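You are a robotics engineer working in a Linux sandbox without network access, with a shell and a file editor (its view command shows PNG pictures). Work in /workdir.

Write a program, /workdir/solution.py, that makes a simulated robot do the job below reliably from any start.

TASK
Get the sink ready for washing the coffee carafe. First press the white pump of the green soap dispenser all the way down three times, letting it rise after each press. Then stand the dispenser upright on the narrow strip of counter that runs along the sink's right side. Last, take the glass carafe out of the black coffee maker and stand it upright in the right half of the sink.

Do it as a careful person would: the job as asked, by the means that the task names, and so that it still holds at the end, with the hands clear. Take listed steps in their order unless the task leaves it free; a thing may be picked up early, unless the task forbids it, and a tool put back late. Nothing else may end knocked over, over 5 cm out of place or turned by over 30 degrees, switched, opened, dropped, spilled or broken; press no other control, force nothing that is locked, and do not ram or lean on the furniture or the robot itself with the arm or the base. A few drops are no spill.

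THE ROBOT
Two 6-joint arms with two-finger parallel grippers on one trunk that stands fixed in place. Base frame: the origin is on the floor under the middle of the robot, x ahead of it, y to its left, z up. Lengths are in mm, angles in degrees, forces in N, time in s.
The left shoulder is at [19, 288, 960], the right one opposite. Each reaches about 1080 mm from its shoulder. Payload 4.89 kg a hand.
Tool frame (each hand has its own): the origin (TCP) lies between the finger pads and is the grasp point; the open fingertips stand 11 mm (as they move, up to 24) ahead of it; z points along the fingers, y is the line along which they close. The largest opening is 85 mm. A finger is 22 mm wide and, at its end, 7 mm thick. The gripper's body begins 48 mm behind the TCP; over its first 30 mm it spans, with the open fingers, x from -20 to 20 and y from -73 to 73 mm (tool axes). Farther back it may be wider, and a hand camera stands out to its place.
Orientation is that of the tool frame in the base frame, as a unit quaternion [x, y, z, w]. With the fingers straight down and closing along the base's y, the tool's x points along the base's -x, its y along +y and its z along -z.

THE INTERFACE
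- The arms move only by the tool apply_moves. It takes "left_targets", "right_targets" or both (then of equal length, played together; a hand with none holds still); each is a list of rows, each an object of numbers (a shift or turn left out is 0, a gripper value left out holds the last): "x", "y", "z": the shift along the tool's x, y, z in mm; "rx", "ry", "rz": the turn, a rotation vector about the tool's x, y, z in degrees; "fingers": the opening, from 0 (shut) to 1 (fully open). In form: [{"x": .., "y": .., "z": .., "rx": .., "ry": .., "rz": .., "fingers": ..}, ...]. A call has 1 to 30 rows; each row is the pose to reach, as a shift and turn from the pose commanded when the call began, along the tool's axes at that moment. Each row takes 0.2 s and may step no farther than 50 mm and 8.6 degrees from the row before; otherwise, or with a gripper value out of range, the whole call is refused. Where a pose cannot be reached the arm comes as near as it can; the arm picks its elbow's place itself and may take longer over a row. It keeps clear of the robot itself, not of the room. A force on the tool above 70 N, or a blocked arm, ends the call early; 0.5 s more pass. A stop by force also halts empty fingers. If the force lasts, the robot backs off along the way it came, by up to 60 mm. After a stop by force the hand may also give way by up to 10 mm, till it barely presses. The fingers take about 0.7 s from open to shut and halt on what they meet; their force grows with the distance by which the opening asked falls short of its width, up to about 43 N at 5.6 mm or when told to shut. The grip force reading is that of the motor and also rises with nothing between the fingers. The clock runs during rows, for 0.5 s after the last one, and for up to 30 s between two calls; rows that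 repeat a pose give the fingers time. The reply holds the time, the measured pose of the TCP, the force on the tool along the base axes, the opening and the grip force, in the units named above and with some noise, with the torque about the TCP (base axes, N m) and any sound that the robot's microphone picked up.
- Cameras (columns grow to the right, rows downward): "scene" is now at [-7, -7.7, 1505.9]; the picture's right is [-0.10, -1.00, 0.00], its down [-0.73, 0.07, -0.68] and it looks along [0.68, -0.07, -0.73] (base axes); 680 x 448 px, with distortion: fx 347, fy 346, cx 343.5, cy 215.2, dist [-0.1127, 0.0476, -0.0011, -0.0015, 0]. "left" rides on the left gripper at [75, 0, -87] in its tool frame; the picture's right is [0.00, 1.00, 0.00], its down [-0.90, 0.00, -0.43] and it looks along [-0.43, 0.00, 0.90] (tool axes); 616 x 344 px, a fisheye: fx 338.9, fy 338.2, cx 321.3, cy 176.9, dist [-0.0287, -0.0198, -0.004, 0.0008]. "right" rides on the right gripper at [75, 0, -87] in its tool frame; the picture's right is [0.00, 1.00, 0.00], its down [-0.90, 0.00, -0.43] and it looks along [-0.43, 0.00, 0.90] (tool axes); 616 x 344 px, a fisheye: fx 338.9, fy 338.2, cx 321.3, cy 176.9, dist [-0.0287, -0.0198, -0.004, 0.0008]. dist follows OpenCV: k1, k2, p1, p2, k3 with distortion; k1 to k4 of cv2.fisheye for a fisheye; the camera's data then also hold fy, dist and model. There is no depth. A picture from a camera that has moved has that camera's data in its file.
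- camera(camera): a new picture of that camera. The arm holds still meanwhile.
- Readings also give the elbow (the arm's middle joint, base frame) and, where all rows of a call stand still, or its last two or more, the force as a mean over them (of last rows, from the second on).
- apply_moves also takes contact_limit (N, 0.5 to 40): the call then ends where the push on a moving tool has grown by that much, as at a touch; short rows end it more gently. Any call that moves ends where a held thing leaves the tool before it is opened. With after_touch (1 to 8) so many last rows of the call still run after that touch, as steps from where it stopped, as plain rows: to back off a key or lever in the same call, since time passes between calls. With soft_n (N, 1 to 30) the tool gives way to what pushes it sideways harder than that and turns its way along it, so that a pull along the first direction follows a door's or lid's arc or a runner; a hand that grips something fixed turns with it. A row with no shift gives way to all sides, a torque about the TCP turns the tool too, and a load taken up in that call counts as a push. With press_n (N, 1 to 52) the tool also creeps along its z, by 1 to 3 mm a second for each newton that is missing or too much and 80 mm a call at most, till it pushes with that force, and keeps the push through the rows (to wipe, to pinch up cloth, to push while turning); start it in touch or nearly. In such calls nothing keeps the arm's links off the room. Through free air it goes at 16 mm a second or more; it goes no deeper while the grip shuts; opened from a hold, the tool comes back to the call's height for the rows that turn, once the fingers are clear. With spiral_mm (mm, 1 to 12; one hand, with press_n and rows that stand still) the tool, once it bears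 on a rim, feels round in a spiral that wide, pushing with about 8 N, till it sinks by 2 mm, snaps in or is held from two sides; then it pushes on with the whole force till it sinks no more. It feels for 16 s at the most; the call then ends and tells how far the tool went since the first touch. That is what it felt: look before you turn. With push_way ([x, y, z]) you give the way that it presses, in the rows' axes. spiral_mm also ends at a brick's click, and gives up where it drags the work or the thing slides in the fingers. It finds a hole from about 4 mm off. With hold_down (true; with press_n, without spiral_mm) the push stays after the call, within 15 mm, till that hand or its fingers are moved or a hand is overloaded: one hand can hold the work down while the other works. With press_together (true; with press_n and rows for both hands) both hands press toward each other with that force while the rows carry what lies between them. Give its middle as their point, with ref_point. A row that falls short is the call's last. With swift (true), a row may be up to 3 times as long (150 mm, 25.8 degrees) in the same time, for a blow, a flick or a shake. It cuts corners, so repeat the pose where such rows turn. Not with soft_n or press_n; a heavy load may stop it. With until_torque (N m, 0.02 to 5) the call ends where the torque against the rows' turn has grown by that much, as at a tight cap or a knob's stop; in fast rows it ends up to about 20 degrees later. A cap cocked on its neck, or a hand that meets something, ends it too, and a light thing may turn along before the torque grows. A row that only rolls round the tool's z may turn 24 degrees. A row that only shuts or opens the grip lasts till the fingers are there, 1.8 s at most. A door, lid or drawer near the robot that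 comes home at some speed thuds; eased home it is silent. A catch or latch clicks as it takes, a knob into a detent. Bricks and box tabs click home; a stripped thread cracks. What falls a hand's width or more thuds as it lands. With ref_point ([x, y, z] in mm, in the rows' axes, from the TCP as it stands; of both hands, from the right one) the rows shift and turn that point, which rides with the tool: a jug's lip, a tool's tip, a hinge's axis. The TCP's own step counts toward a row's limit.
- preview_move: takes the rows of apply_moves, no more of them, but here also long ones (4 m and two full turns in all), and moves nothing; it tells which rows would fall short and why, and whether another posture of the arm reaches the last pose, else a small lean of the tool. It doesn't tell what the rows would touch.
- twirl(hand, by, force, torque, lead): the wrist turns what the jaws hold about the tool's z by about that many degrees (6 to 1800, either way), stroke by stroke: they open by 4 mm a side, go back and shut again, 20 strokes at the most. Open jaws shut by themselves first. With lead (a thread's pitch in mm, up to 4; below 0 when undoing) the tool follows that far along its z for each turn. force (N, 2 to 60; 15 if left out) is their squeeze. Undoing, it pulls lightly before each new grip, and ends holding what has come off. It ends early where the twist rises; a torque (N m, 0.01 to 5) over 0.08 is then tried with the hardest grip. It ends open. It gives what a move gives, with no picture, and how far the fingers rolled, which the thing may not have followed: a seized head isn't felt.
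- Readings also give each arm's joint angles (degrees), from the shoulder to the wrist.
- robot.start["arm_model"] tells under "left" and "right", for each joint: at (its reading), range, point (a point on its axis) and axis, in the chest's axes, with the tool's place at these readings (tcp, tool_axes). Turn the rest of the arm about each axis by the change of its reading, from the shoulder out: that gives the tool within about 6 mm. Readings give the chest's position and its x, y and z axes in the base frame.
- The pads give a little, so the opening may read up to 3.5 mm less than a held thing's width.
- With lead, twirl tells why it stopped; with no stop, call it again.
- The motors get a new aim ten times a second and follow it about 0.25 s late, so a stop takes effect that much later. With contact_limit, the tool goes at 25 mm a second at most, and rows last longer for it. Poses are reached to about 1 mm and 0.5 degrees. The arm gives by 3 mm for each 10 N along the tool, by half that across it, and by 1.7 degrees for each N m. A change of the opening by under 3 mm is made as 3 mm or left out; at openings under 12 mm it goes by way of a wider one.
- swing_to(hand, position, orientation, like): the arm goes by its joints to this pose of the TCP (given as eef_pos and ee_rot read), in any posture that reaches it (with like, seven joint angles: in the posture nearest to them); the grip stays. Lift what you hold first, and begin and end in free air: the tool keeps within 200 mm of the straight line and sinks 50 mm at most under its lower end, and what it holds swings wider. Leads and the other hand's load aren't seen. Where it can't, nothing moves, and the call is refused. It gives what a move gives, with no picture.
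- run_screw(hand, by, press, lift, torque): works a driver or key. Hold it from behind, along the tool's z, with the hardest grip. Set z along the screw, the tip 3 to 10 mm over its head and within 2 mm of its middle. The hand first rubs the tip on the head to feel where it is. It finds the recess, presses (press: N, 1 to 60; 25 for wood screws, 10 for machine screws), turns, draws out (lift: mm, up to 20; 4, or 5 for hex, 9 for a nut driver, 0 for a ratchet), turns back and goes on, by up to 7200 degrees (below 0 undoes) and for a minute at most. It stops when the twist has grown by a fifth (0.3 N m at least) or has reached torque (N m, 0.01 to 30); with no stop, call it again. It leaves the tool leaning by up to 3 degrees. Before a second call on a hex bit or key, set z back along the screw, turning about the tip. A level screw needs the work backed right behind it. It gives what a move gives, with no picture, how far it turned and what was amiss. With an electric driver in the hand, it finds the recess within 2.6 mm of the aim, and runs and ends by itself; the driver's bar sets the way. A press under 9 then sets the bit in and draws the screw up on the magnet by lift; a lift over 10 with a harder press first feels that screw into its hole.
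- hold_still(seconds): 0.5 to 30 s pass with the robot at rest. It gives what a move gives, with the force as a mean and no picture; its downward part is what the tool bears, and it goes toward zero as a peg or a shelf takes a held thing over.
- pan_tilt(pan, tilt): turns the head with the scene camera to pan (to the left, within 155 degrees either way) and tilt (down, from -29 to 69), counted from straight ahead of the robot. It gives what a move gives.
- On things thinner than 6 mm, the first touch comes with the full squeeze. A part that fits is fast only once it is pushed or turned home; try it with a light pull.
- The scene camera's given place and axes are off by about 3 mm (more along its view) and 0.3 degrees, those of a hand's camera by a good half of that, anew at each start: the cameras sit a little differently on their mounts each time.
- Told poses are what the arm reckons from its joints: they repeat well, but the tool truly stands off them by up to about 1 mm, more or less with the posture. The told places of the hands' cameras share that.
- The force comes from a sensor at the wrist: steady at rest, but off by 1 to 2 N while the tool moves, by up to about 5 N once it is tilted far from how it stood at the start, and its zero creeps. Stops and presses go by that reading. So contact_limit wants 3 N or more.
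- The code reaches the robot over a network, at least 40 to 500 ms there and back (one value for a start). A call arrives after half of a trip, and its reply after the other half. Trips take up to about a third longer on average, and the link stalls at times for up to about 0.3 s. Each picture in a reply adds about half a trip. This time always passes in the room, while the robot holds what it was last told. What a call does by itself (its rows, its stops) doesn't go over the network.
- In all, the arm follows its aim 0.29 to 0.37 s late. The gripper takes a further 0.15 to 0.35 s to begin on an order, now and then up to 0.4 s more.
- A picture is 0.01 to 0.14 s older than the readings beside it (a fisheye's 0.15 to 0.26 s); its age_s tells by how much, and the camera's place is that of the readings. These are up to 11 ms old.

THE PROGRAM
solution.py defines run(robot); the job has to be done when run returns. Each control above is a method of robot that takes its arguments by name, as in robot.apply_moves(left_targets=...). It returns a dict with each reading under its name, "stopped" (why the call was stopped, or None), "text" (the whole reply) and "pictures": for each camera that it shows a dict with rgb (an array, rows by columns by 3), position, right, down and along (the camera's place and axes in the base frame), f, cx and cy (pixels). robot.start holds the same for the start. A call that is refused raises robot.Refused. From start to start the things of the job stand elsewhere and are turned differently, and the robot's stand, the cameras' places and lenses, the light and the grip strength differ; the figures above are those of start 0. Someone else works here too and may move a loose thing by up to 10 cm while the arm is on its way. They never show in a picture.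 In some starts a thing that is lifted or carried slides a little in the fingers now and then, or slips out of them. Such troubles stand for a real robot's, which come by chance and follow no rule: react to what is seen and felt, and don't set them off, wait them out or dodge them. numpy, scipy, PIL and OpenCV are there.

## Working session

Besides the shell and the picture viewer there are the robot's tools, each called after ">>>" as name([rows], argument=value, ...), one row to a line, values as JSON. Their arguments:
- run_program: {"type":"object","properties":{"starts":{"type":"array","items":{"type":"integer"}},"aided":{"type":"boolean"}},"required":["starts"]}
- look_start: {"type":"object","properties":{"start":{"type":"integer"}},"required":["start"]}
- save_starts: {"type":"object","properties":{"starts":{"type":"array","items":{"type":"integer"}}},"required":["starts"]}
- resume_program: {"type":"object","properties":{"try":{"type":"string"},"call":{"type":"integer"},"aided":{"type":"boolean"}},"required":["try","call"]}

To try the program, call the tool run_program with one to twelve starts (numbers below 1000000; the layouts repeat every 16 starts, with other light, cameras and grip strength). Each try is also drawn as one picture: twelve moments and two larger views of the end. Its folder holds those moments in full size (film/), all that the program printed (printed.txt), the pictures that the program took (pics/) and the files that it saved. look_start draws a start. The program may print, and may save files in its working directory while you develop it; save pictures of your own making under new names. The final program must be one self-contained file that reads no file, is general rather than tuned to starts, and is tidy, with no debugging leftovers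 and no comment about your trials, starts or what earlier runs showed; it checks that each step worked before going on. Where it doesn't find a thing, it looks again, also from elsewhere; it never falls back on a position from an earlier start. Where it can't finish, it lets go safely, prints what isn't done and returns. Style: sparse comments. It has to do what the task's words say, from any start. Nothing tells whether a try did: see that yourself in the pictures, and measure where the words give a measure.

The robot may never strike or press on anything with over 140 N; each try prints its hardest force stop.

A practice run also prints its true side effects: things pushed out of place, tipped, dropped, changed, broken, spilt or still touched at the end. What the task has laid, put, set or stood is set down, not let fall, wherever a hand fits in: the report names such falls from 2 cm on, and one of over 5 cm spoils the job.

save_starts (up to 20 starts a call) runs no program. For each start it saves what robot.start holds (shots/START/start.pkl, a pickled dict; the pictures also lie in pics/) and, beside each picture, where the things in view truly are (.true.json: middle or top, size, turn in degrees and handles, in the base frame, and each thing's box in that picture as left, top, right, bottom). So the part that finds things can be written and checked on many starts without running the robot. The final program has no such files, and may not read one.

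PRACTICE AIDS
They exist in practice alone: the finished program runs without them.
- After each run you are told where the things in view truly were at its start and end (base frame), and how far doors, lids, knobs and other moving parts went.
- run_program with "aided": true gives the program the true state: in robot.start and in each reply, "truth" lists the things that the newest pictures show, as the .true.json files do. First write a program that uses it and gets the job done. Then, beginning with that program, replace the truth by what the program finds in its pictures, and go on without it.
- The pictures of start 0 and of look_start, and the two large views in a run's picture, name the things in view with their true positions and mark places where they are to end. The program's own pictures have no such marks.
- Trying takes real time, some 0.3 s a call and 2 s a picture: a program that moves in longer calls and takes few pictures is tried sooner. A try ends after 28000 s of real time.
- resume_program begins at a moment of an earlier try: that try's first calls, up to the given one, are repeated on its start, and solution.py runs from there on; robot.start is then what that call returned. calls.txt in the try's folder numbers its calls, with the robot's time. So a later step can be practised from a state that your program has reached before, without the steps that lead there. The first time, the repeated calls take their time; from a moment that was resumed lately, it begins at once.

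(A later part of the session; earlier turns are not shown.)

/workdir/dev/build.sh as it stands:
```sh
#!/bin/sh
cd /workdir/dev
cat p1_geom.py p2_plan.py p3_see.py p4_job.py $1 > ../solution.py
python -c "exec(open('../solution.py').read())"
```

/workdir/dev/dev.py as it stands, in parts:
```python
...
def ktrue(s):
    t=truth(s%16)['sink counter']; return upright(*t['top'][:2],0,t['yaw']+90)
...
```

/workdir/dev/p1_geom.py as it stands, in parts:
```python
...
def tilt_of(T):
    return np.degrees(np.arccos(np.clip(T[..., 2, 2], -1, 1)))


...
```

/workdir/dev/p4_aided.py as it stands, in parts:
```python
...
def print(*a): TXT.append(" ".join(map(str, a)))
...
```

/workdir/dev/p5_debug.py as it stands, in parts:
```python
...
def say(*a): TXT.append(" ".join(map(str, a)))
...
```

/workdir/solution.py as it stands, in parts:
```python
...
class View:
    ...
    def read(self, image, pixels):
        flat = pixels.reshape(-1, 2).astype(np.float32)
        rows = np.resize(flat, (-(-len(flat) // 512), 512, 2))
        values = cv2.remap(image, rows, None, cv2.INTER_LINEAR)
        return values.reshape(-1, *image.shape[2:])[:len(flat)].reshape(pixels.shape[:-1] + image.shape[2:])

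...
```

```bash
cd /workdir/dev; sed -n 290,540p p4_job.py; cat brief.py show.sh inject.sh; cat p6_inject.py
```

```text
    def locate(self, thing):
        """Looks where the thing is thought to be, then from elsewhere and at other places."""
        used, haunts = [], itertools.cycle(carry(self.room.kitchen, thing.haunts))
        hunch = thing.pose is not None
        for attempt in range(8):
            target = place(thing.pose) if hunch else next(haunts)
            if self.arm.aim_camera(target + 70 * UP, *thing.outlook(target), used):
                view = self.arm.view()
                used.append(view.position)
                self.refit_room(view)
                T, quality = thing.find(view)
                if quality > 0.55:
                    thing.settle(T, view.shows(view.project(carry(T, thing.solid[:, :3]))).mean() > 0.8)
                    if thing.sure:
                        return
                    hunch = True
                    continue
            hunch = self.glimpse(thing, self.scene()) or (hunch and attempt == 0)
        raise Trouble("the %s wasn't found standing" % thing.name)

    def still_there(self, thing):
        """A close look that trims the thing's place, or finds that it has gone."""
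        T, quality = find_again(thing.shape, self.arm.view(), thing.pose)
        thing.sure = quality > thing.faintest and apart(T, thing.pose)[0] < 8
        if thing.sure or quality > 0.5:
            thing.settle(T, thing.sure)
        return thing.sure

    def pump(self):
        arm, thing, tried = self.arm, self.dispenser, []
        touches, lean = pump_touches()
        for _ in range(7):
            if not thing.sure:
                self.locate(thing)
            on_top = pose(place(raised(thing.pose, PUMP_TOP))) @ touches
            path = [raised(on_top, -16), raised(on_top, HOVER), backed(raised(on_top, HOVER), 50)]
            merit = self.room.merit(arm.hand, path, 0, ignore=[thing.name])
            cost = 0.25 * lean + 0.05 * arm.winding(on_top) + sameness(touches, tried)
            best = np.where(merit > 0, merit - cost, -np.inf).argmax()
            if merit[best] <= 0:
                raise OutOfReach("the pump is out of reach")
            tried.append(touches[best])
            if not (arm.travel(path[-1][best], 0) and self.still_there(thing)):
                continue
            while self.presses < PRESSES and self.press(touches[best]):
                self.presses += 1
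            arm.follow([backed(arm.tool, 50)], 20)
            if self.presses == PRESSES:
                return
            thing.sure = False
        raise Trouble("the pump was pressed %d times" % self.presses)

    def press(self, touch):
        """One press, down to where the pump stops giving, and time for it to rise."""
        arm = self.arm

        def over_pump(height):
            return pose(place(raised(self.dispenser.pose, PUMP_TOP + height))) @ touch

        if not (arm.follow([over_pump(HOVER)], 5, contact_limit=5) and self.still_there(self.dispenser)):
            return False
        free = arm.push_up
        arm.follow([over_pump(HOVER / 2), over_pump(-PUMP_TRAVEL)], 5, contact_limit=FULL_PRESS)
        for _ in range(10):
            sunk = place(over_pump(0))[2] - place(arm.tool)[2]
            if arm.push_up - free > FULL_PRESS or sunk > PUMP_TRAVEL + 8:
                break
            arm.follow([raised(arm.tool, -3)], 3)
        pressed = arm.push_up - free > FULL_PRESS and abs(sunk - PUMP_TRAVEL) < 6
        arm.follow([over_pump(HOVER + 10)], 8)
        for _ in range(5):
            arm.wait(2.0)
            if not pump_is_down(arm.view(), self.dispenser.pose):
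                return pressed
        raise Trouble("the pump doesn't rise")

    def plan(self, thing, tried):
        """A grip, a goal that this grip can serve, and the way there."""
        room, hand, own = self.room, self.arm.hand, [thing.name]
        (grips, grip_cost), (goals, goal_cost), out = thing.grips(), thing.goals(), thing.way_out()
        held = thing.pose @ grips
        taking = room.merit(hand, [backed(held, thing.approach), held, *(T @ grips for T in out)],
                            thing.opening, ignore=own)
        grip_cost = grip_cost + cramp(taking) + 0.03 * self.arm.winding(held) + sameness(grips, tried)
        options = []
        for k in np.argsort(grip_cost):
            if taking[k] > 0 and len(options) < 30:
                put = goals @ grips[k]
                merit = room.merit(hand, [put, thing.leave(put), *(raised(put, h) for h in thing.way_in)],
                                   thing.opening, ignore=own)
                cost = grip_cost[k] + goal_cost + cramp(merit) + 0.04 * winding(hand, held[k], put)
                cost = np.where(merit > 0, cost, np.inf)
                if merit.max() > 0:
                    options.append((cost.min(), k, cost.argmin()))
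        for _, k, j in sorted(options)[:10]:
            way_in = [raised(goals[j] @ grips[k], h) for h in thing.way_in]
            way = room.route(hand, out[-1] @ grips[k], way_in[0], thing.widths[1], thing.load(grips[k]), own)
            if way is not None:
                return grips[k], goals[j], way + way_in[1:]
        raise OutOfReach("there is no way to move the " + thing.name)

    def holds(self, thing):
        return thing.widths[0] < self.arm.opening < thing.widths[1]

    def take(self, thing, grip):
        arm = self.arm
        if not (arm.travel(backed(thing.pose @ grip, thing.approach), thing.opening) and self.still_there(thing)):
            return False
        held = thing.pose @ grip
        if arm.follow([backed(held, thing.approach - 10), held], 5, contact_limit=6) and self.still_there(thing):
            arm.grip(0)
            if self.holds(thing):
                self.held = thing
                return True
        self.release(thing)
        return False

    def release(self, thing):
        arm = self.arm
        if self.held:
            arm.grip(arm.opening + 3)
        arm.grip(thing.opening)
        self.held, thing.sure = None, False
        arm.follow([thing.leave(arm.tool)], 5, contact_limit=10)

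    def convey(self, corners, step, **options):
        """Follows the corners with a load, going on if it has merely slid in the fingers."""
        arm = self.arm
        for _ in range(4):
            poses, width = eased([arm.tool, *corners], 5), arm.opening
            arrived = arm.follow(corners, step, **options)
            if arm.stopped:
                arm.grip(0)
            if arm.opening < EMPTY:
                self.held = None
                return False
            if arrived or abs(arm.opening - width) < 2:
                return arrived
            corners = poses[min(apart(poses, arm.tool)[0].argmin() + 1, len(poses) - 1):]
        return False

    def touch_down(self, height):
        """Lowers the load until it touches, which should happen with the tool at this height."""
        arm = self.arm
        arm.wait(0.5)
        self.hanging = arm.push_up
        for z in [*np.arange(place(arm.tool)[2] - 45, height + 10, -45), height - 6]:
            if not self.convey([arm.at_height(z)], 2.5, contact_limit=4) or arm.push_up - self.hanging > BORNE / 2:
                break
        return self.held is not None

    def roll_upright(self, thing, grip, put):
        """Rights a load that has tipped in the fingers, in short strokes that end over the same spot.
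        Gives the tool's height at which it will stand flat."""
        arm, lowest = self.arm, place(put)[2]
        for _ in range(8):
            shifts = thing.righting(arm, grip) if self.held else None
            if shifts is None:
                break
            z, drop = place(arm.tool)[2], -shifts[-1, 2]
            if drop < 18 or z < lowest + 10:
                return max(z - drop - 3, lowest)
            shifts = shifts[(norm(shifts[:, :2]) < STROKE) & (shifts[:, 2] > max(-drop, lowest - z) + 6)]
            stroke = pose(shifts - shifts[-1] * [1, 1, 0]) @ raised(put, z - 2 - lowest)
            self.convey([raised(arm.tool, 15), raised(stroke[0], 17), *stroke], 2.5, contact_limit=12)
        return lowest

    def unload(self, height):
        """Goes on down until the load's weight is borne."""
        arm = self.arm
        if self.holds(self.held) and 3 < place(arm.tool)[2] - height < 110:
            # It may touch with one edge only; a light push rights it.
            arm.follow([arm.at_height(height - 2)], 2, contact_limit=7)
        for _ in range(8):
            arm.wait(1.0)
            if arm.push_up - self.hanging > BORNE or arm.opening < EMPTY:
                return True
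            if not arm.follow([raised(arm.tool, -1)], 2):
                break
        return False

    def deliver(self, thing, grip, goal, way):
        """Stands the load at the goal, or back where it was if the way is blocked; gives its pose."""
        arm, out = self.arm, [T @ grip for T in thing.way_out()]
        there = self.convey(out, 5, contact_limit=10) and self.convey(way, 25)
        if self.held and not there:
            goal, trail = thing.pose, eased([*out, *way], 5)
            self.convey(trail[apart(trail, arm.tool)[0].argmin()::-1], 5, contact_limit=10)
        height = place(goal @ grip)[2]
        if self.held and self.touch_down(height) and there:
            height = self.roll_upright(thing, grip, goal @ grip)
        if not self.held:
            return self.room.landing(arm.tool @ inverse(grip))
        if self.unload(height) or (there and place(arm.tool)[2] < height + 3):
            return goal
        raise Trouble("nothing bears the " + thing.name)

    def shift(self, thing):
        tried = []
        for _ in range(7):
            if not thing.sure:
                self.locate(thing)
            if thing.arrived():
                return
            grip, goal, way = self.plan(thing, tried)
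            tried.append(grip)
            if self.take(thing, grip):
                thing.settle(self.deliver(thing, grip, goal, way), False)
                self.release(thing)
        raise Trouble("the %s wouldn't stay where it belongs" % thing.name)

    def recheck(self):
        self.dispenser.sure = False
        self.shift(self.dispenser)

    def with_either_arm(self, step):
        try:
            step()
        except OutOfReach:
            self.arm.tuck_in()
            self.arm, self.idle = self.idle, self.arm
            self.dispenser.sure = self.carafe.sure = False
            step()

    def let_go(self):
        """Stands a held thing on what is under it, and takes the hand away."""
        lowest = SINK_FLOOR + HANDLE_HEIGHT
        with contextlib.suppress(self.robot.Refused):
            if self.held and self.touch_down(lowest) and self.unload(lowest):
                self.release(self.held)


def run(robot):
    job = Job(robot)
    steps = [("press the pump three times", job.pump),
             ("stand the dispenser on the strip", lambda: job.shift(job.dispenser)),
             ("stand the carafe in the sink", lambda: job.shift(job.carafe)),
             ("check that the dispenser still stands on the strip", job.recheck)]
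    try:
        job.survey()
        while steps:
            job.with_either_arm(steps[0][1])
            steps.pop(0)
        print("Done.")
    except (Trouble, robot.Refused) as trouble:
        job.let_go()
        print("Stopped: %s. Not done: %s." % (trouble, "; ".join(name for name, _ in steps)))
import sys,glob,re
for f in sorted(glob.glob(f'/workdir/runs/{int(sys.argv[1]):03d}_*/log.txt')):
    L=open(f).read().split('\n')
    q=[float(m) for l in L for m in re.findall(r'find q ([\d.]+)',l)]
    a=[float(m) for l in L for m in re.findall(r'again q ([\d.]+)',l)]
    tilt=max([int(m) for l in L for m in re.findall(r'tilt (\d+)',l)]+[0])
    print('==',f.split('/')[-2],'kitchen/machine',[l.split()[-1] for l in L if re.match(r'\s+(kitchen|machine) q',l)],'find',q,'again min',min(a,default=None),'tilt',tilt)
    for l in L:
        s=l.strip()
        if s.startswith(('plan','replan','grip_seen','in hand')): print('   ',re.sub(r'\s+',' ',s)[:130])
        elif ' False' in s or 'route None' in s or 'Traceback' in s or 'Error' in s or ('STOP' in s and 'changed by' not in s) or s.endswith("']") and s.startswith('#'): print('  !',re.sub(r'\s+',' ',s)[:230])
#!/bin/sh
# show.sh RUN_DIR PATTERN : log from the pattern on, shortened
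sed -n "/$2/,\$p" ../runs/$1/log.txt | sed -E 's/  +/ /g; s/STOP stopped in row [0-9]+ \(\w+ hand\): the force on the tool changed.*/TOUCH/; s/\[\[[-0-9., ]*\] yaw [-0-9.]* //; s/\.0\b//g' | grep -vE "^ ?(convey|picture|route|touch_down|\['stopped)" | cut -c1-170
#!/bin/sh
./build.sh p5_debug.py; echo "SCENARIOS = $1" >> ../solution.py; cat p6_inject.py >> ../solution.py


TAB = np.array([[941.0, 96.0], [940.0, 81.0], [582.0, 716.0], [683.0, 736.0], [915.0, 67.0], [563.0, 704.0], [642.0, 620.0], [757.0, 750.0], [684.0, 665.0], [587.0, 651.0], [572.0, 681.0], [964.0, -22.0], [895.0, 71.0], [957.0, 4.0], [1022.0, 139.0], [931.0, 93.0]])
SCEN = dict(SCENARIOS)
def once(cls, name, cond, before=None, after=None):
    f = getattr(cls, name); done = []
    def g(self, *a, **k):
        hit = not done and cond(self, *a)
        if hit:
            done.append(1); say("!! inject", name)
            if before: before(self, *a)
        r = f(self, *a, **k)
        if hit and after: r = after(self, r, *a)
        return r
    setattr(cls, name, g)
def offset(job, thing, dx, dy, yaw=0):
    d = job.room.kitchen[:3, :3] @ [dx, dy, 0]
    thing.settle(pose(d) @ thing.pose @ upright(0, 0, 0, yaw), True)
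def throw(e): raise e
_run2 = run
def run(robot):
    c = [t for t in robot.start["truth"] if t["name"] == "soap dispenser"][0]["centre"][:2]
    for s in SCEN[int(norm(TAB - c).argmin())].split():
        if s == "swap": once(Job, "pump", lambda j: True, lambda j: throw(OutOfReach("test")))
        if s == "moved1": once(Job, "locate", lambda j, t: t.name == "dispenser", after=lambda j, r, t: offset(j, t, 40, 85, 40))
        if s == "moved2": once(Job, "plan", lambda j, t, _: t.name == "dispenser", lambda j, t, _: offset(j, t, 45, 30, 30))
        if s == "moved3": once(Job, "plan", lambda j, t, _: t.name == "carafe", lambda j, t, _: offset(j, t, -8, 8, -15))
        if s == "miss": once(Job, "touch_down", lambda j, h: j.held.name == "dispenser", lambda j, h: j.arm.follow([pose(j.room.kitchen[:3, :3] @ [-90, -35, 0]) @ j.arm.tool], 10))
        if s == "blind": once(Job, "look_round", lambda j, *a: True, lambda j, *a: (STATE.update(hv=j.hand_views[:]), [v.hidden.fill(1) for v in j.hand_views + j.scene_views]))
        if s == "drop1":
            def d1(j, corners, step):
                a = j.arm; a.follow([raised(a.tool, 12)], 4); a.grip(a.opening + 3); a.grip(60); a.follow([corners[-1]], 5); a.grip(0)
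            once(Job, "convey", lambda j, *a: j.held.name == "dispenser", d1)
        if s == "drop2":
            def d2(j, corners, step):
                a = j.arm; a.follow([pose(j.room.kitchen[:3, :3] @ [0, 0, -62]) @ a.tool], 4, contact_limit=4); a.grip(a.opening + 3); a.grip(45); a.follow([raised(a.tool, 70)], 5); a.grip(0)
            once(Job, "convey", lambda j, c, step: j.held.name == "carafe" and step == 25, d2)
        if s[:5] == "pivot":
            def weak(j, h, want=int(s[5:7]), o=float(s[8:] or 12.2)):
                a = j.arm; top = a.tool; t = np.radians(want)
                a.follow([a.at_height(h + (134 * np.sin(t) + 72 * np.cos(t) - 72 if want < 60 else 105))], 8)
                for k in range(5):
                    a.send(np.array([a.tool]), o + 0.3 * k); a.send(np.array([a.tool]), 0)
                    if STATE["truth"]["coffee carafe"]["tilt"] >= want - 8 or a.opening < 4: break
                a.follow([top], 8)
            once(Job, "touch_down", lambda j, h: j.held.name == "carafe", weak)
        if s == "block":
            def b(j, r, corners, step): return False
            once(Job, "convey", lambda j, c, step: j.held.name == "carafe" and step == 25, after=b)
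        if s == "quit": once(Job, "convey", lambda j, c, step: j.held.name == "carafe" and step == 25, after=lambda j, r, *a: throw(Trouble("test")))
    _run2(robot)
```

```bash
cd /workdir/dev; grep -n "tilt_of" *.py | cut -c1-140; cat dev.py; head -20 lay2.py; head -12 p5_debug.py
```

```text
lay.py:29:            res+=[th.name[:4],round(180-tilt_of(g)),round(room.merit(HAND,[(th.pose@g)[None]],th.opening,ignore=[th.name])[0]),rou
lay2.py:29:            res+=[th.name[:4],round(180-tilt_of(g)),place(inverse(K)@goal)[:2].round(),round(yaw_of(inverse(K)@goal)),'take',roun
p1_geom.py:50:def tilt_of(T):
p5_debug.py:37:    return f"lean {180 - tilt_of(g):.0f} at {place(g)} goal {kpose(j, goal)} merit {m(thing.pose @ g)} {m(goal @ g)} way gap 
t16.py:10:for T in c: print(place(T),yaw_of(T),tilt_of(T))
t22.py:19:            res.append((round(180-tilt_of(grips[k])),round(taking[k]),round(m.max()),round(solve_arm(hand,held[k])[0][5]),round(so
t23.py:14:        out_.append((round(pm.max()),round(t.max()),round(180-tilt_of(grips[t.argmax()]))))
t25.py:6:    v=hview(e); l=180-tilt_of(e['tool'])
import json,pickle,glob,time,os,sys
exec(''.join(open('/workdir/dev/'+f).read() for f in ('p1_geom.py','p2_plan.py','p3_see.py','p4_job.py')))
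from util import truth,start,save,loadpic
from util import grid as sheet
np.set_printoptions(precision=1,suppress=True,linewidth=200)
def ktrue(s):
    t=truth(s%16)['sink counter']; return upright(*t['top'][:2],0,t['yaw']+90)
def logs(pat):
    for f in sorted(glob.glob(f'/workdir/runs/{pat}/log.pkl')):
        s=int(f.split('_start')[1].split('/')[0])
        for e in pickle.load(open(f,'rb')):
            e['s']=s; e['run']=f.split('/')[-2]; yield e
_M={}
def mount(s,h):
    if (s,h) not in _M:
        st=start(s); T=tool_of(st,h)
        F,q=refine(OPEN_FINGERS,[View(st['pictures'][h])],T,(3,3,3,0,0,0),(12,12,8,5,3,2.5))
        _M[s,h]=-place(inverse(T)@F)
    return _M[s,h]
def hview(e):
    v=View(e['pic'],e['shift'] if 'shift' in e else e['tool'][:3,:3]@mount(e['s'],e['hand']))
    if e.get('tool') is not None: v.hide_fingers(e['tool'],e['opening'])
    return v
def tpose(e,name):
    for t in e['truth'] or []:
        if t['name']==name:
            if name=='soap dispenser': return upright(*t['centre'][:2],t['foot_top_z'][0],t['yaw']+180),t['tilt']
            return upright(*t['centre'][:2],t['foot_top_z'][0],t['yaw'])@pose((-20.5,0,0)),t['tilt']
    return None,None
def draw(model,view,T,k=2,crop=None,flip=True):
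    im=cv2.resize((255*(view.picture['rgb']/255.)**0.7).astype(np.uint8),None,fx=k,fy=k,interpolation=cv2.INTER_CUBIC)
    h=cv2.resize(view.hidden,None,fx=k,fy=k,interpolation=0)>0; im[h,2]=im[h,2]//2+100
    P,n,off,st=matches(view,model.outline(T,view),T,2.5)
    uv=view.project(carry(T,P))
    for p,o,s in zip(uv,off,st):
        cv2.circle(im,tuple(int(round(x)) for x in (p+.5)*k-.5),1,(0,255,255) if s>.5 and abs(o)<1.5 else (255,0,0),-1)
    if crop and len(uv):
        c=((uv.min(0)+uv.max(0))/2*k).astype(int); x=np.clip(c[0]-crop[0]//2,0,im.shape[1]-crop[0]); y=np.clip(c[1]-crop[1]//2,0,im.shape[0]-crop[1])
        x,y=max(x,0),max(y,0); im=im[y:y+crop[1],x:x+crop[0]]
    return (im[::-1,::-1] if flip and view.picture['model']=='fisheye' else im).copy()
def tool_of(st,h): return pose(st[h+'_eef_pos'],Rotation.from_quat(st[h+'_ee_rot']).as_rotvec(degrees=True))
def startviews(s):
    st=start(s); vs={k:View(p,tool_of(st,k)[:3,:3]@mount(s,k) if k in SIDE else 0) for k,p in st['pictures'].items()}
    for h in SIDE:
        vs['scene'].hide_balls(arm_balls(h,tool_of(st,h),85)); vs[h].hide_fingers(tool_of(st,h),85)
    return vs
import sys
from dev import *
from multiprocessing import Pool
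HAND='left'; OTHER='right'
class FakeArm(Arm):
    hand=HAND
    def __init__(s): pass
_r=Room.route; N=[]
def route(s,*a):
    r=_r(s,*a); N.append(int(r is not None)); return r
Room.route=route
def one(a):
    s,seed=a; rng=np.random.default_rng(seed); n=lambda x:rng.normal()*x*(seed>0)
    t=truth(s); room=Room(); room.kitchen=K=ktrue(s)@upright(n(3),n(3),0,n(.3)); room.machine=K@upright(219+n(3),-280+n(3),910,118+n(4))
    room.things[OTHER]=arm_balls(OTHER,pose((200,SIDE[OTHER]*620,1175))@leaning(SIDE[OTHER]*30,0),85)
    j=Job.__new__(Job); j.room=room; j.arm=FakeArm(); d=j.dispenser=Dispenser(room); c=j.carafe=Carafe(room)
    c.settle(K@upright(219+n(2),-279+n(2),942,183+n(2)),True)
    D=t['soap dispenser']; d.settle(upright(*D['centre'][:2],760,D['yaw']+180),True)
    touches,lean=pump_touches()
    on_top = pose(place(raised(d.pose, PUMP_TOP))) @ touches


import pickle, time, traceback
TXT, LOG, STATE = [], [], {}
def say(*a): TXT.append(" ".join(map(str, a)))
def kpose(job, T):
    D = inverse(job.room.kitchen) @ T
    return f"{place(D)} yaw {yaw_of(D):.1f}"
def wrap(cls, name, after=None):
    f = getattr(cls, name)
    def g(self, *a, **k):
        STATE["d"] = STATE.get("d", 0) + 1
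```

```bash
cd /workdir/dev; python - <<'E'
s=open('p1_geom.py').read()
blk='''def tilt_of(T):
    return np.degrees(np.arccos(np.clip(T[..., 2, 2], -1, 1)))


'''
assert blk in s
open('p1_geom.py','w').write(s.replace(blk,''))
one='def tilt_of(T): return np.degrees(np.arccos(np.clip(T[..., 2, 2], -1, 1)))\n'
d=open('dev.py').read(); open('dev.py','w').write(d.replace('def ktrue(s):',one+'def ktrue(s):'))
d=open('p5_debug.py').read(); open('p5_debug.py','w').write(d.replace('def say(',one+'def say('))
E
./build.sh; awk 'length>120' ../solution.py; python -m pyflakes ../solution.py 2>&1 | head; python - <<'E'
import re,ast
src=open('/workdir/solution.py').read()
t=ast.parse(src)
names=[n.name for n in ast.walk(t) if isinstance(n,(ast.FunctionDef,ast.ClassDef))]
for n in t.body:
    if isinstance(n,ast.Assign):
        for x in ast.walk(n.targets[0]):
            if isinstance(x,ast.Name): names.append(x.id)
print([n for n in set(names) if len(re.findall(r'\b'+n+r'\b',src))<2])
print(len(src.split('\n')))
E
nproc; time python lay2.py "range(16)" 2 | cut -c1-220
```

```text
python3.13: No module named pyflakes
['run']
1235
2
0 0 disp 40 [100.  -3.] -70 take 30 put 30 way 26 27 1 cara 45 [100. 224.] 140 take 28 put 30 way 23 23 1
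0 1 disp 40 [100.  -3.] -70 take 30 put 30 way 26 31 1 cara 45 [100. 224.] 140 take 25 put 30 way 21 23 1
1 0 disp 30 [100.  -3.] 20 take 30 put 30 way 26 21 1 cara 40 [120. 205.] 150 take 19 put 30 way 22 19 1
1 1 disp 30 [100.  -3.] 20 take 30 put 30 way 26 20 1 cara 40 [120. 205.] 150 take 17 put 30 way 20 19 1
2 0 disp 5 [100.  -3.] 50 take 30 put 30 way 26 57 1 cara 45 [ 60. 224.] 120 take 28 put 30 way 21 15 1
2 1 disp 5 [100.  -3.] 50 take 30 put 30 way 26 57 1 cara 45 [ 60. 224.] 120 take 25 put 30 way 18 16 1
3 0 disp 5 [100.  -3.] -20 take 30 put 30 way 26 27 1 cara 45 [ 60. 224.] 120 take 28 put 30 way 21 17 1
3 1 disp 5 [100.  -3.] -20 take 30 put 30 way 26 28 1 cara 45 [ 60. 224.] 120 take 25 put 30 way 18 17 1
4 0 disp 30 [100.  -3.] 20 take 24 put 30 way 26 17 1 cara 40 [120. 205.] 150 take 19 put 30 way 22 19 1
4 1 disp 25 [80. -3.] 20 take 30 put 30 way 26 20 1 cara 40 [120. 205.] 150 take 17 put 30 way 20 19 1
5 0 disp 0 [100.  -3.] 120 take 25 put 30 way 22 49 1 cara 45 [ 60. 224.] 120 take 28 put 30 way 25 23 1
5 1 disp 0 [100.  -3.] 120 take 25 put 30 way 22 49 1 cara 45 [ 60. 224.] 120 take 25 put 30 way 21 21 1
6 0 disp 0 [100.  -3.] 110 take 30 put 30 way 26 54 1 cara 45 [ 60. 224.] 120 take 28 put 30 way 21 15 1
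6 1 disp 0 [100.  -3.] 110 take 30 put 30 way 26 54 1 cara 45 [ 60. 224.] 120 take 25 put 30 way 18 21 1
7 0 disp 45 [100.  -3.] -40 take 30 put 30 way 26 33 1 cara 45 [ 60. 224.] 120 take 28 put 30 way 21 17 1
7 1 disp 45 [100.  -3.] -40 take 30 put 30 way 26 33 1 cara 45 [ 60. 224.] 120 take 25 put 30 way 18 17 1
8 0 disp 5 [100.  -3.] 90 take 30 put 30 way 26 63 1 cara 45 [ 60. 224.] 120 take 28 put 30 way 21 15 1
8 1 disp 5 [100.  -3.] 90 take 30 put 30 way 26 63 1 cara 45 [ 60. 224.] 120 take 25 put 30 way 18 16 1
9 0 disp 5 [100.  -3.] 110 take 30 put 30 way 26 49 1 cara 45 [ 60. 224.] 120 take 28 put 30 way 21 18 1
9 1 disp 5 [100.  -3.] 110 take 30 put 30 way 26 49 1 cara 45 [ 60. 224.] 120 take 25 put 30 way 18 19 1
10 0 disp 5 [100.  -3.] 170 take 30 put 30 way 26 45 1 cara 45 [ 60. 224.] 120 take 28 put 30 way 21 17 1
10 1 disp 5 [100.  -3.] 170 take 30 put 30 way 26 45 1 cara 45 [ 60. 224.] 120 take 25 put 30 way 18 18 1
11 0 disp 40 [100.  -3.] 0 take 30 put 30 way 26 16 1 cara 40 [120. 205.] 160 take 19 put 17 way 23 13 1
11 1 disp 40 [100.  -3.] 0 take 30 put 30 way 26 15 1 cara 40 [120. 205.] 160 take 17 put 17 way 21 12 1
12 0 disp 40 [60. -3.] -120 take 27 put 30 way 26 20 1 cara 40 [120. 205.] 160 take 19 put 17 way 22 14 1
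12 1 disp 40 [60. -3.] -120 take 25 put 30 way 26 20 1 cara 40 [120. 205.] 160 take 17 put 17 way 20 11 1
13 0 disp 40 [100.  -3.] 40 take 30 put 30 way 26 41 1 cara 45 [100. 224.] 140 take 28 put 30 way 23 23 1
13 1 disp 40 [100.  -3.] 40 take 30 put 30 way 26 41 1 cara 45 [100. 224.] 140 take 25 put 30 way 21 23 1
14 0 disp 30 [100.  -3.] -170 take 30 put 30 way 26 12 1 cara 40 [120. 224.] 160 take 19 put 17 way 23 19 1
14 1 disp 30 [100.  -3.] -170 take 30 put 30 way 26 11 1 cara 40 [120. 224.] 160 take 17 put 17 way 20 18 1
15 0 disp 35 [80. -3.] -20 take 28 put 30 way 26 15 1 cara 45 [ 80. 205.] 140 take 24 put 12 way 24 9 1
15 1 disp 35 [80. -3.] -20 take 27 put 30 way 26 14 1 cara 45 [100. 224.] 150 take 23 put 10 way 20 20 1
real	0m40.566s
user	1m12.895s
sys	0m6.789s
```

>>> run_program(starts=[208,209,210,211,212,213,214,215])

```text
start 208: the program ran to its end; ended at 229 s after 98 calls; force stops 0; side effects: none; picture: runs/027_start208/film.png
truly, at the start (base frame, mm): soap dispenser pump middle [939.0, 86.0, 918.0], slid to -0.0 (shut 0.0, open 13.0); soap dispenser middle [941.0, 95.0, 828.0], turned 78.0 degrees; sink counter top [704.0, -46.0, 910.0], turned -135.0 degrees; coffee carafe middle [645.0, -383.0, 997.0], turned 138.0 degrees; kitchen sink top [904.0, 70.0, 760.0], turned -135.0 degrees; coffee maker lid middle [651.0, -430.0, 1161.0], turned to -0.0 degrees (shut 0.0, open 58.0); paper towel roll middle [799.0, -297.0, 1057.0], turned -135.0 degrees; drip coffee maker middle [651.0, -429.0, 1032.0], turned 163.0 degrees; coffee maker switch middle [684.0, -321.0, 927.0], turned to -0.0 degrees (shut 0.0, open 14.0)
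truly, at the end (base frame, mm): soap dispenser pump middle [776.0, -127.0, 1068.0], slid to -0.0 (shut 0.0, open 13.0); soap dispenser middle [772.0, -118.0, 978.0], turned 115.0 degrees; sink counter top [704.0, -46.0, 910.0], turned -135.0 degrees; coffee carafe middle [932.0, 60.0, 815.0], turned 95.0 degrees; kitchen sink top [904.0, 70.0, 760.0], turned -135.0 degrees; lid middle [917.0, -250.0, 1153.0], turned -120.0 degrees; paper towel roll middle [799.0, -297.0, 1057.0], turned -135.0 degrees; lid middle [1001.0, -173.0, 1096.0], turned -125.0 degrees; coffee maker lid middle [651.0, -430.0, 1161.0], turned to -0.0 degrees (shut 0.0, open 58.0); soap refill bottle middle [917.0, -250.0, 1034.0], turned -120.0 degrees; dish soap bottle middle [1001.0, -173.0, 1007.0], turned -125.0 degrees; drip coffee maker plug middle [929.0, -318.0, 1255.0], turned -135.0 degrees; drip coffee maker cord middle [833.0, -363.0, 1055.0]; coffee maker switch middle [684.0, -321.0, 927.0], turned to -0.0 degrees (shut 0.0, open 14.0); drip coffee maker middle [651.0, -429.0, 1032.0], turned 163.0 degrees; small skillet middle [562.0, -682.0, 1229.0], turned -135.0 degrees
truly, parts that move: soap dispenser pump slides from 0 (shut) to 13 (open) mm: -0 at the start, -0 to 13 on the way, -0 at the end; coffee maker lid turns from 0 (shut) to 58 (open) degrees: -0 at the start, -0 to -0 on the way, -0 at the end; coffee maker switch turns from 0 (shut) to 14 (open) degrees: -0 at the start, -0 to -0 on the way, -0 at the end; faucet lever turns from 0 (shut) to 28 (open) degrees: -0 at the start, -0 to -0 on the way, -0 at the end
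Done.

start 209: the program ran to its end; ended at 213 s after 86 calls; force stops 0; side effects: none; picture: runs/027_start209/film.png
truly, at the start (base frame, mm): soap dispenser pump middle [949.0, 85.0, 918.0], slid to -0.0 (shut 0.0, open 13.0); soap dispenser middle [940.0, 81.0, 828.0], turned -152.0 degrees; sink counter top [739.0, -81.0, 910.0], turned -135.0 degrees; coffee carafe middle [681.0, -419.0, 997.0], turned 138.0 degrees; kitchen sink top [940.0, 35.0, 760.0], turned -135.0 degrees; coffee maker lid middle [687.0, -466.0, 1161.0], turned to -0.0 degrees (shut 0.0, open 58.0); drip coffee maker middle [686.0, -464.0, 1032.0], turned 163.0 degrees; coffee maker switch middle [719.0, -356.0, 927.0], turned to -0.0 degrees (shut 0.0, open 14.0)
truly, at the end (base frame, mm): soap dispenser pump middle [818.0, -160.0, 1068.0], slid to -0.0 (shut 0.0, open 13.0); soap dispenser middle [809.0, -155.0, 978.0], turned 155.0 degrees; sink counter top [739.0, -81.0, 910.0], turned -135.0 degrees; coffee carafe middle [963.0, -4.0, 815.0], turned 105.0 degrees; kitchen sink top [940.0, 35.0, 760.0], turned -135.0 degrees; paper towel roll middle [834.0, -332.0, 1057.0], turned -135.0 degrees; lid middle [953.0, -285.0, 1153.0], turned -120.0 degrees; coffee maker lid middle [687.0, -466.0, 1161.0], turned to -0.0 degrees (shut 0.0, open 58.0); lid middle [1036.0, -208.0, 1096.0], turned -125.0 degrees; soap refill bottle middle [953.0, -285.0, 1034.0], turned -120.0 degrees; drip coffee maker middle [686.0, -464.0, 1032.0], turned 163.0 degrees; dish soap bottle middle [1036.0, -208.0, 1007.0], turned -125.0 degrees; coffee maker switch middle [719.0, -356.0, 927.0], turned to -0.0 degrees (shut 0.0, open 14.0); drip coffee maker cord middle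 [869.0, -398.0, 1055.0]; drip coffee maker plug middle [965.0, -354.0, 1255.0], turned -135.0 degrees; small skillet middle [597.0, -717.0, 1229.0], turned -135.0 degrees
truly, parts that move: soap dispenser pump slides from 0 (shut) to 13 (open) mm: -0 at the start, -0 to 13 on the way, -0 at the end; coffee maker lid turns from 0 (shut) to 58 (open) degrees: -0 at the start, -0 to -0 on the way, -0 at the end; coffee maker switch turns from 0 (shut) to 14 (open) degrees: -0 at the start, -0 to -0 on the way, -0 at the end; faucet lever turns from 0 (shut) to 28 (open) degrees: -0 at the start, -0 to -0 on the way, -0 at the end; outlet test button slides from 0 (shut) to 3 (open) mm: -0 at the start, -0 to -0 on the way, -0 at the end
Done.

start 210: the program ran to its end; ended at 238 s after 96 calls; force stops 0; side effects: none; picture: runs/027_start210/film.png
truly, at the start (base frame, mm): soap dispenser pump middle [588.0, 724.0, 918.0], slid to -0.0 (shut 0.0, open 13.0); soap dispenser middle [582.0, 716.0, 828.0], turned -126.0 degrees; sink counter top [530.0, 465.0, 910.0], turned -90.0 degrees; coffee carafe middle [727.0, 185.0, 997.0], turned -177.0 degrees; coffee maker lid middle [765.0, 156.0, 1161.0], turned to -0.0 degrees (shut 0.0, open 58.0); spoon middle [488.0, 1017.0, 940.0], turned -154.0 degrees
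truly, at the end (base frame, mm): soap dispenser pump middle [633.0, 467.0, 1068.0], slid to -0.0 (shut 0.0, open 13.0); soap dispenser middle [627.0, 459.0, 978.0], turned -129.0 degrees; sink counter top [530.0, 465.0, 910.0], turned -90.0 degrees; coffee carafe middle [579.0, 704.0, 815.0], turned 120.0 degrees; kitchen sink top [590.0, 689.0, 760.0], turned -90.0 degrees; lid middle [825.0, 472.0, 1153.0], turned -75.0 degrees; lid middle [830.0, 585.0, 1096.0], turned -80.0 degrees; paper towel roll middle [775.0, 355.0, 1057.0], turned -90.0 degrees; soap refill bottle middle [825.0, 472.0, 1034.0], turned -75.0 degrees; drip coffee maker plug middle [882.0, 432.0, 1255.0], turned -90.0 degrees; dish soap bottle middle [830.0, 585.0, 1007.0], turned -80.0 degrees; outlet reset button middle [898.0, 462.0, 1243.0], slid to 3.0 (shut 0.0, open 3.0); outlet test button middle [896.0, 462.0, 1267.0], slid to -0.0 (shut 0.0, open 3.0); drip coffee maker cord middle [846.0, 332.0, 1055.0]; sink stopper middle [832.0, 700.0, 932.0], turned -90.0 degrees; coffee maker switch middle [711.0, 256.0, 927.0], turned to -0.0 degrees (shut 0.0, open 14.0)
truly, parts that move: soap dispenser pump slides from 0 (shut) to 13 (open) mm: -0 at the start, -0 to 13 on the way, -0 at the end; coffee maker lid turns from 0 (shut) to 58 (open) degrees: -0 at the start, -0 to -0 on the way, -0 at the end; faucet lever turns from 0 (shut) to 28 (open) degrees: -0 at the start, -0 to -0 on the way, -0 at the end; coffee maker switch turns from 0 (shut) to 14 (open) degrees: -0 at the start, -0 to -0 on the way, -0 at the end; outlet test button slides from 0 (shut) to 3 (open) mm: -0 at the start, -0 to -0 on the way, -0 at the end; outlet reset button slides from 0 (shut) to 3 (open) mm: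 3 at the start, 3 to 3 on the way, 3 at the end
Done.

start 211: the program ran to its end; ended at 187 s after 84 calls; force stops 0; side effects: none; picture: runs/027_start211/film.png
truly, at the start (base frame, mm): soap dispenser pump middle [693.0, 735.0, 918.0], slid to -0.0 (shut 0.0, open 13.0); soap dispenser middle [683.0, 736.0, 828.0], turned 172.0 degrees; sink counter top [580.0, 465.0, 910.0], turned -90.0 degrees; coffee carafe middle [777.0, 185.0, 997.0], turned -177.0 degrees; kitchen sink top [640.0, 689.0, 760.0], turned -90.0 degrees; lid middle [875.0, 472.0, 1153.0], turned -75.0 degrees
truly, at the end (base frame, mm): soap dispenser pump middle [687.0, 474.0, 1068.0], slid to -0.0 (shut 0.0, open 13.0); soap dispenser middle [678.0, 478.0, 978.0], turned 160.0 degrees; sink counter top [580.0, 465.0, 910.0], turned -90.0 degrees; coffee carafe middle [628.0, 720.0, 815.0], turned 121.0 degrees; kitchen sink top [640.0, 689.0, 760.0], turned -90.0 degrees; lid middle [875.0, 472.0, 1153.0], turned -75.0 degrees; lid middle [880.0, 585.0, 1096.0], turned -80.0 degrees; paper towel roll middle [825.0, 355.0, 1057.0], turned -90.0 degrees; soap refill bottle middle [875.0, 472.0, 1034.0], turned -75.0 degrees; dish soap bottle middle [880.0, 585.0, 1007.0], turned -80.0 degrees; drip coffee maker plug middle [932.0, 432.0, 1255.0], turned -90.0 degrees; drip coffee maker cord middle [896.0, 333.0, 1055.0]; sink stopper middle [882.0, 700.0, 932.0], turned -90.0 degrees; coffee maker switch middle [760.0, 256.0, 927.0], turned to -0.0 degrees (shut 0.0, open 14.0); coffee maker lid middle [815.0, 156.0, 1161.0], turned to -0.0 degrees (shut 0.0, open 58.0)
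truly, parts that move: soap dispenser pump slides from 0 (shut) to 13 (open) mm: -0 at the start, -0 to 13 on the way, -0 at the end; faucet lever turns from 0 (shut) to 28 (open) degrees: -0 at the start, -0 to -0 on the way, -0 at the end; coffee maker lid turns from 0 (shut) to 58 (open) degrees: -0 at the start, -0 to -0 on the way, -0 at the end; coffee maker switch turns from 0 (shut) to 14 (open) degrees: -0 at the start, -0 to -0 on the way, -0 at the end; outlet reset button slides from 0 (shut) to 3 (open) mm: 3 at the start, 3 to 3 on the way, 3 at the end; outlet test button slides from 0 (shut) to 3 (open) mm: -0 at the start, -0 to -0 on the way, -0 at the end
Done.

start 212: the program ran to its end; ended at 184 s after 88 calls; force stops 0; side effects: none; picture: runs/027_start212/film.png
truly, at the start (base frame, mm): soap dispenser pump middle [925.0, 69.0, 918.0], slid to -0.0 (shut 0.0, open 13.0); soap dispenser middle [915.0, 67.0, 828.0], turned -168.0 degrees; sink counter top [739.0, -81.0, 910.0], turned -135.0 degrees; coffee carafe middle [681.0, -419.0, 997.0], turned 138.0 degrees; coffee maker lid middle [687.0, -466.0, 1161.0], turned to -0.0 degrees (shut 0.0, open 58.0); drip coffee maker middle [686.0, -464.0, 1032.0], turned 163.0 degrees
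truly, at the end (base frame, mm): soap dispenser pump middle [817.0, -159.0, 1068.0], slid to -0.0 (shut 0.0, open 13.0); soap dispenser middle [808.0, -154.0, 978.0], turned 155.0 degrees; sink counter top [739.0, -81.0, 910.0], turned -135.0 degrees; coffee carafe middle [963.0, -2.0, 815.0], turned 106.0 degrees; kitchen sink top [940.0, 35.0, 760.0], turned -135.0 degrees; paper towel roll middle [834.0, -332.0, 1057.0], turned -135.0 degrees; lid middle [953.0, -285.0, 1153.0], turned -120.0 degrees; coffee maker lid middle [687.0, -466.0, 1161.0], turned to -0.0 degrees (shut 0.0, open 58.0); lid middle [1036.0, -208.0, 1096.0], turned -125.0 degrees; soap refill bottle middle [953.0, -285.0, 1034.0], turned -120.0 degrees; drip coffee maker middle [686.0, -464.0, 1032.0], turned 163.0 degrees; dish soap bottle middle [1036.0, -208.0, 1007.0], turned -125.0 degrees; coffee maker switch middle [719.0, -356.0, 927.0], turned to -0.0 degrees (shut 0.0, open 14.0); drip coffee maker cord middle [869.0, -398.0, 1055.0]; drip coffee maker plug middle [965.0, -354.0, 1255.0], turned -135.0 degrees; small skillet middle [597.0, -717.0, 1229.0], turned -135.0 degrees
truly, parts that move: soap dispenser pump slides from 0 (shut) to 13 (open) mm: -0 at the start, -0 to 13 on the way, -0 at the end; coffee maker lid turns from 0 (shut) to 58 (open) degrees: -0 at the start, -0 to -0 on the way, -0 at the end; coffee maker switch turns from 0 (shut) to 14 (open) degrees: -0 at the start, -0 to -0 on the way, -0 at the end; faucet lever turns from 0 (shut) to 28 (open) degrees: -0 at the start, -0 to -0 on the way, -0 at the end; outlet test button slides from 0 (shut) to 3 (open) mm: -0 at the start, -0 to -0 on the way, -0 at the end
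Done.

start 213: the program ran to its end; ended at 234 s after 88 calls; force stops 0; side effects: none; picture: runs/027_start213/film.png
truly, at the start (base frame, mm): soap dispenser pump middle [556.0, 710.0, 918.0], slid to -0.0 (shut 0.0, open 13.0); soap dispenser middle [563.0, 704.0, 828.0], turned -39.0 degrees; sink counter top [630.0, 415.0, 910.0], turned -90.0 degrees; coffee carafe middle [827.0, 135.0, 997.0], turned -177.0 degrees; kitchen sink top [690.0, 639.0, 760.0], turned -90.0 degrees
truly, at the end (base frame, mm): soap dispenser pump middle [724.0, 436.0, 1068.0], slid to -0.0 (shut 0.0, open 13.0); soap dispenser middle [731.0, 428.0, 978.0], turned -50.0 degrees; sink counter top [630.0, 415.0, 910.0], turned -90.0 degrees; coffee carafe middle [683.0, 670.0, 815.0], turned 121.0 degrees; kitchen sink top [690.0, 639.0, 760.0], turned -90.0 degrees; lid middle [925.0, 422.0, 1153.0], turned -75.0 degrees; lid middle [930.0, 535.0, 1096.0], turned -80.0 degrees; paper towel roll middle [875.0, 305.0, 1057.0], turned -90.0 degrees; drip coffee maker plug middle [982.0, 382.0, 1255.0], turned -90.0 degrees; outlet reset button middle [998.0, 412.0, 1243.0], slid to 3.0 (shut 0.0, open 3.0); outlet test button middle [996.0, 412.0, 1267.0], slid to -0.0 (shut 0.0, open 3.0); soap refill bottle middle [925.0, 422.0, 1034.0], turned -75.0 degrees; dish soap bottle middle [930.0, 535.0, 1007.0], turned -80.0 degrees; drip coffee maker cord middle [946.0, 282.0, 1055.0]; sink stopper middle [932.0, 650.0, 932.0], turned -90.0 degrees; coffee maker switch middle [811.0, 206.0, 927.0], turned to -0.0 degrees (shut 0.0, open 14.0)
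truly, parts that move: soap dispenser pump slides from 0 (shut) to 13 (open) mm: -0 at the start, -0 to 13 on the way, -0 at the end; faucet lever turns from 0 (shut) to 28 (open) degrees: -0 at the start, -0 to -0 on the way, -0 at the end; coffee maker switch turns from 0 (shut) to 14 (open) degrees: -0 at the start, -0 to -0 on the way, -0 at the end; outlet test button slides from 0 (shut) to 3 (open) mm: -0 at the start, -0 to -0 on the way, -0 at the end; coffee maker lid turns from 0 (shut) to 58 (open) degrees: -0 at the start, -0 to -0 on the way, -0 at the end; outlet reset button slides from 0 (shut) to 3 (open) mm: 3 at the start, 3 to 3 on the way, 3 at the end
Done.

start 214: the program ran to its end; ended at 244 s after 100 calls; force stops 0; side effects: none; picture: runs/027_start214/film.png
truly, at the start (base frame, mm): soap dispenser pump middle [637.0, 628.0, 918.0], slid to -0.0 (shut 0.0, open 13.0); soap dispenser middle [642.0, 620.0, 828.0], turned -58.0 degrees; sink counter top [530.0, 415.0, 910.0], turned -90.0 degrees; coffee carafe middle [727.0, 135.0, 997.0], turned -177.0 degrees; kitchen sink top [590.0, 639.0, 760.0], turned -90.0 degrees; coffee maker lid middle [765.0, 106.0, 1161.0], turned to -0.0 degrees (shut 0.0, open 58.0); lid middle [825.0, 422.0, 1153.0], turned -75.0 degrees; paper towel roll middle [775.0, 305.0, 1057.0], turned -90.0 degrees; lid middle [830.0, 535.0, 1096.0], turned -80.0 degrees; soap refill bottle middle [825.0, 422.0, 1034.0], turned -75.0 degrees; drip coffee maker middle [763.0, 107.0, 1032.0], turned -152.0 degrees
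truly, at the end (base frame, mm): soap dispenser pump middle [640.0, 425.0, 1068.0], slid to -0.0 (shut 0.0, open 13.0); soap dispenser middle [644.0, 415.0, 978.0], turned -69.0 degrees; sink counter top [530.0, 415.0, 910.0], turned -90.0 degrees; coffee carafe middle [630.0, 649.0, 815.0], turned -160.0 degrees; kitchen sink top [590.0, 639.0, 760.0], turned -90.0 degrees; lid middle [825.0, 422.0, 1153.0], turned -75.0 degrees; lid middle [830.0, 535.0, 1096.0], turned -80.0 degrees; paper towel roll middle [775.0, 305.0, 1057.0], turned -90.0 degrees; drip coffee maker plug middle [882.0, 382.0, 1255.0], turned -90.0 degrees; soap refill bottle middle [825.0, 422.0, 1034.0], turned -75.0 degrees; dish soap bottle middle [830.0, 535.0, 1007.0], turned -80.0 degrees; drip coffee maker cord middle [846.0, 282.0, 1055.0]; coffee maker lid middle [765.0, 106.0, 1161.0], turned to -0.0 degrees (shut 0.0, open 58.0); coffee maker switch middle [711.0, 206.0, 927.0], turned to -0.0 degrees (shut 0.0, open 14.0); sink stopper middle [832.0, 650.0, 932.0], turned -90.0 degrees; faucet lever middle [832.0, 837.0, 1125.0], turned to -0.0 degrees (shut 0.0, open 28.0)
truly, parts that move: soap dispenser pump slides from 0 (shut) to 13 (open) mm: -0 at the start, -0 to 13 on the way, -0 at the end; coffee maker lid turns from 0 (shut) to 58 (open) degrees: -0 at the start, -0 to -0 on the way, -0 at the end; faucet lever turns from 0 (shut) to 28 (open) degrees: -0 at the start, -0 to -0 on the way, -0 at the end; coffee maker switch turns from 0 (shut) to 14 (open) degrees: -0 at the start, -0 to -0 on the way, -0 at the end; outlet reset button slides from 0 (shut) to 3 (open) mm: 3 at the start, 3 to 3 on the way, 3 at the end
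Done.

start 215: the program ran to its end; ended at 212 s after 92 calls; force stops 0; side effects: none; picture: runs/027_start215/film.png
truly, at the start (base frame, mm): soap dispenser pump middle [765.0, 744.0, 918.0], slid to -0.0 (shut 0.0, open 13.0); soap dispenser middle [757.0, 750.0, 828.0], turned 145.0 degrees; sink counter top [580.0, 465.0, 910.0], turned -90.0 degrees; coffee carafe middle [777.0, 185.0, 997.0], turned -177.0 degrees; kitchen sink top [640.0, 689.0, 760.0], turned -90.0 degrees
truly, at the end (base frame, mm): soap dispenser pump middle [685.0, 452.0, 1068.0], slid to -0.0 (shut 0.0, open 13.0); soap dispenser middle [678.0, 459.0, 978.0], turned 134.0 degrees; sink counter top [580.0, 465.0, 910.0], turned -90.0 degrees; coffee carafe middle [630.0, 706.0, 815.0], turned 121.0 degrees; kitchen sink top [640.0, 689.0, 760.0], turned -90.0 degrees; lid middle [875.0, 472.0, 1153.0], turned -75.0 degrees; lid middle [880.0, 585.0, 1096.0], turned -80.0 degrees; paper towel roll middle [825.0, 355.0, 1057.0], turned -90.0 degrees; soap refill bottle middle [875.0, 472.0, 1034.0], turned -75.0 degrees; drip coffee maker plug middle [932.0, 432.0, 1255.0], turned -90.0 degrees; dish soap bottle middle [880.0, 585.0, 1007.0], turned -80.0 degrees; outlet reset button middle [948.0, 462.0, 1243.0], slid to 3.0 (shut 0.0, open 3.0); outlet test button middle [946.0, 462.0, 1267.0], slid to -0.0 (shut 0.0, open 3.0); drip coffee maker cord middle [896.0, 332.0, 1055.0]; sink stopper middle [882.0, 700.0, 932.0], turned -90.0 degrees; coffee maker switch middle [761.0, 256.0, 927.0], turned to -0.0 degrees (shut 0.0, open 14.0)
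truly, parts that move: soap dispenser pump slides from 0 (shut) to 13 (open) mm: -0 at the start, -0 to 13 on the way, -0 at the end; faucet lever turns from 0 (shut) to 28 (open) degrees: -0 at the start, -0 to -0 on the way, -0 at the end; coffee maker lid turns from 0 (shut) to 58 (open) degrees: -0 at the start, -0 to -0 on the way, -0 at the end; coffee maker switch turns from 0 (shut) to 14 (open) degrees: -0 at the start, -0 to -0 on the way, -0 at the end; outlet reset button slides from 0 (shut) to 3 (open) mm: 3 at the start, 3 to 3 on the way, 3 at the end; outlet test button slides from 0 (shut) to 3 (open) mm: -0 at the start, -0 to -0 on the way, -0 at the end
Done.
```

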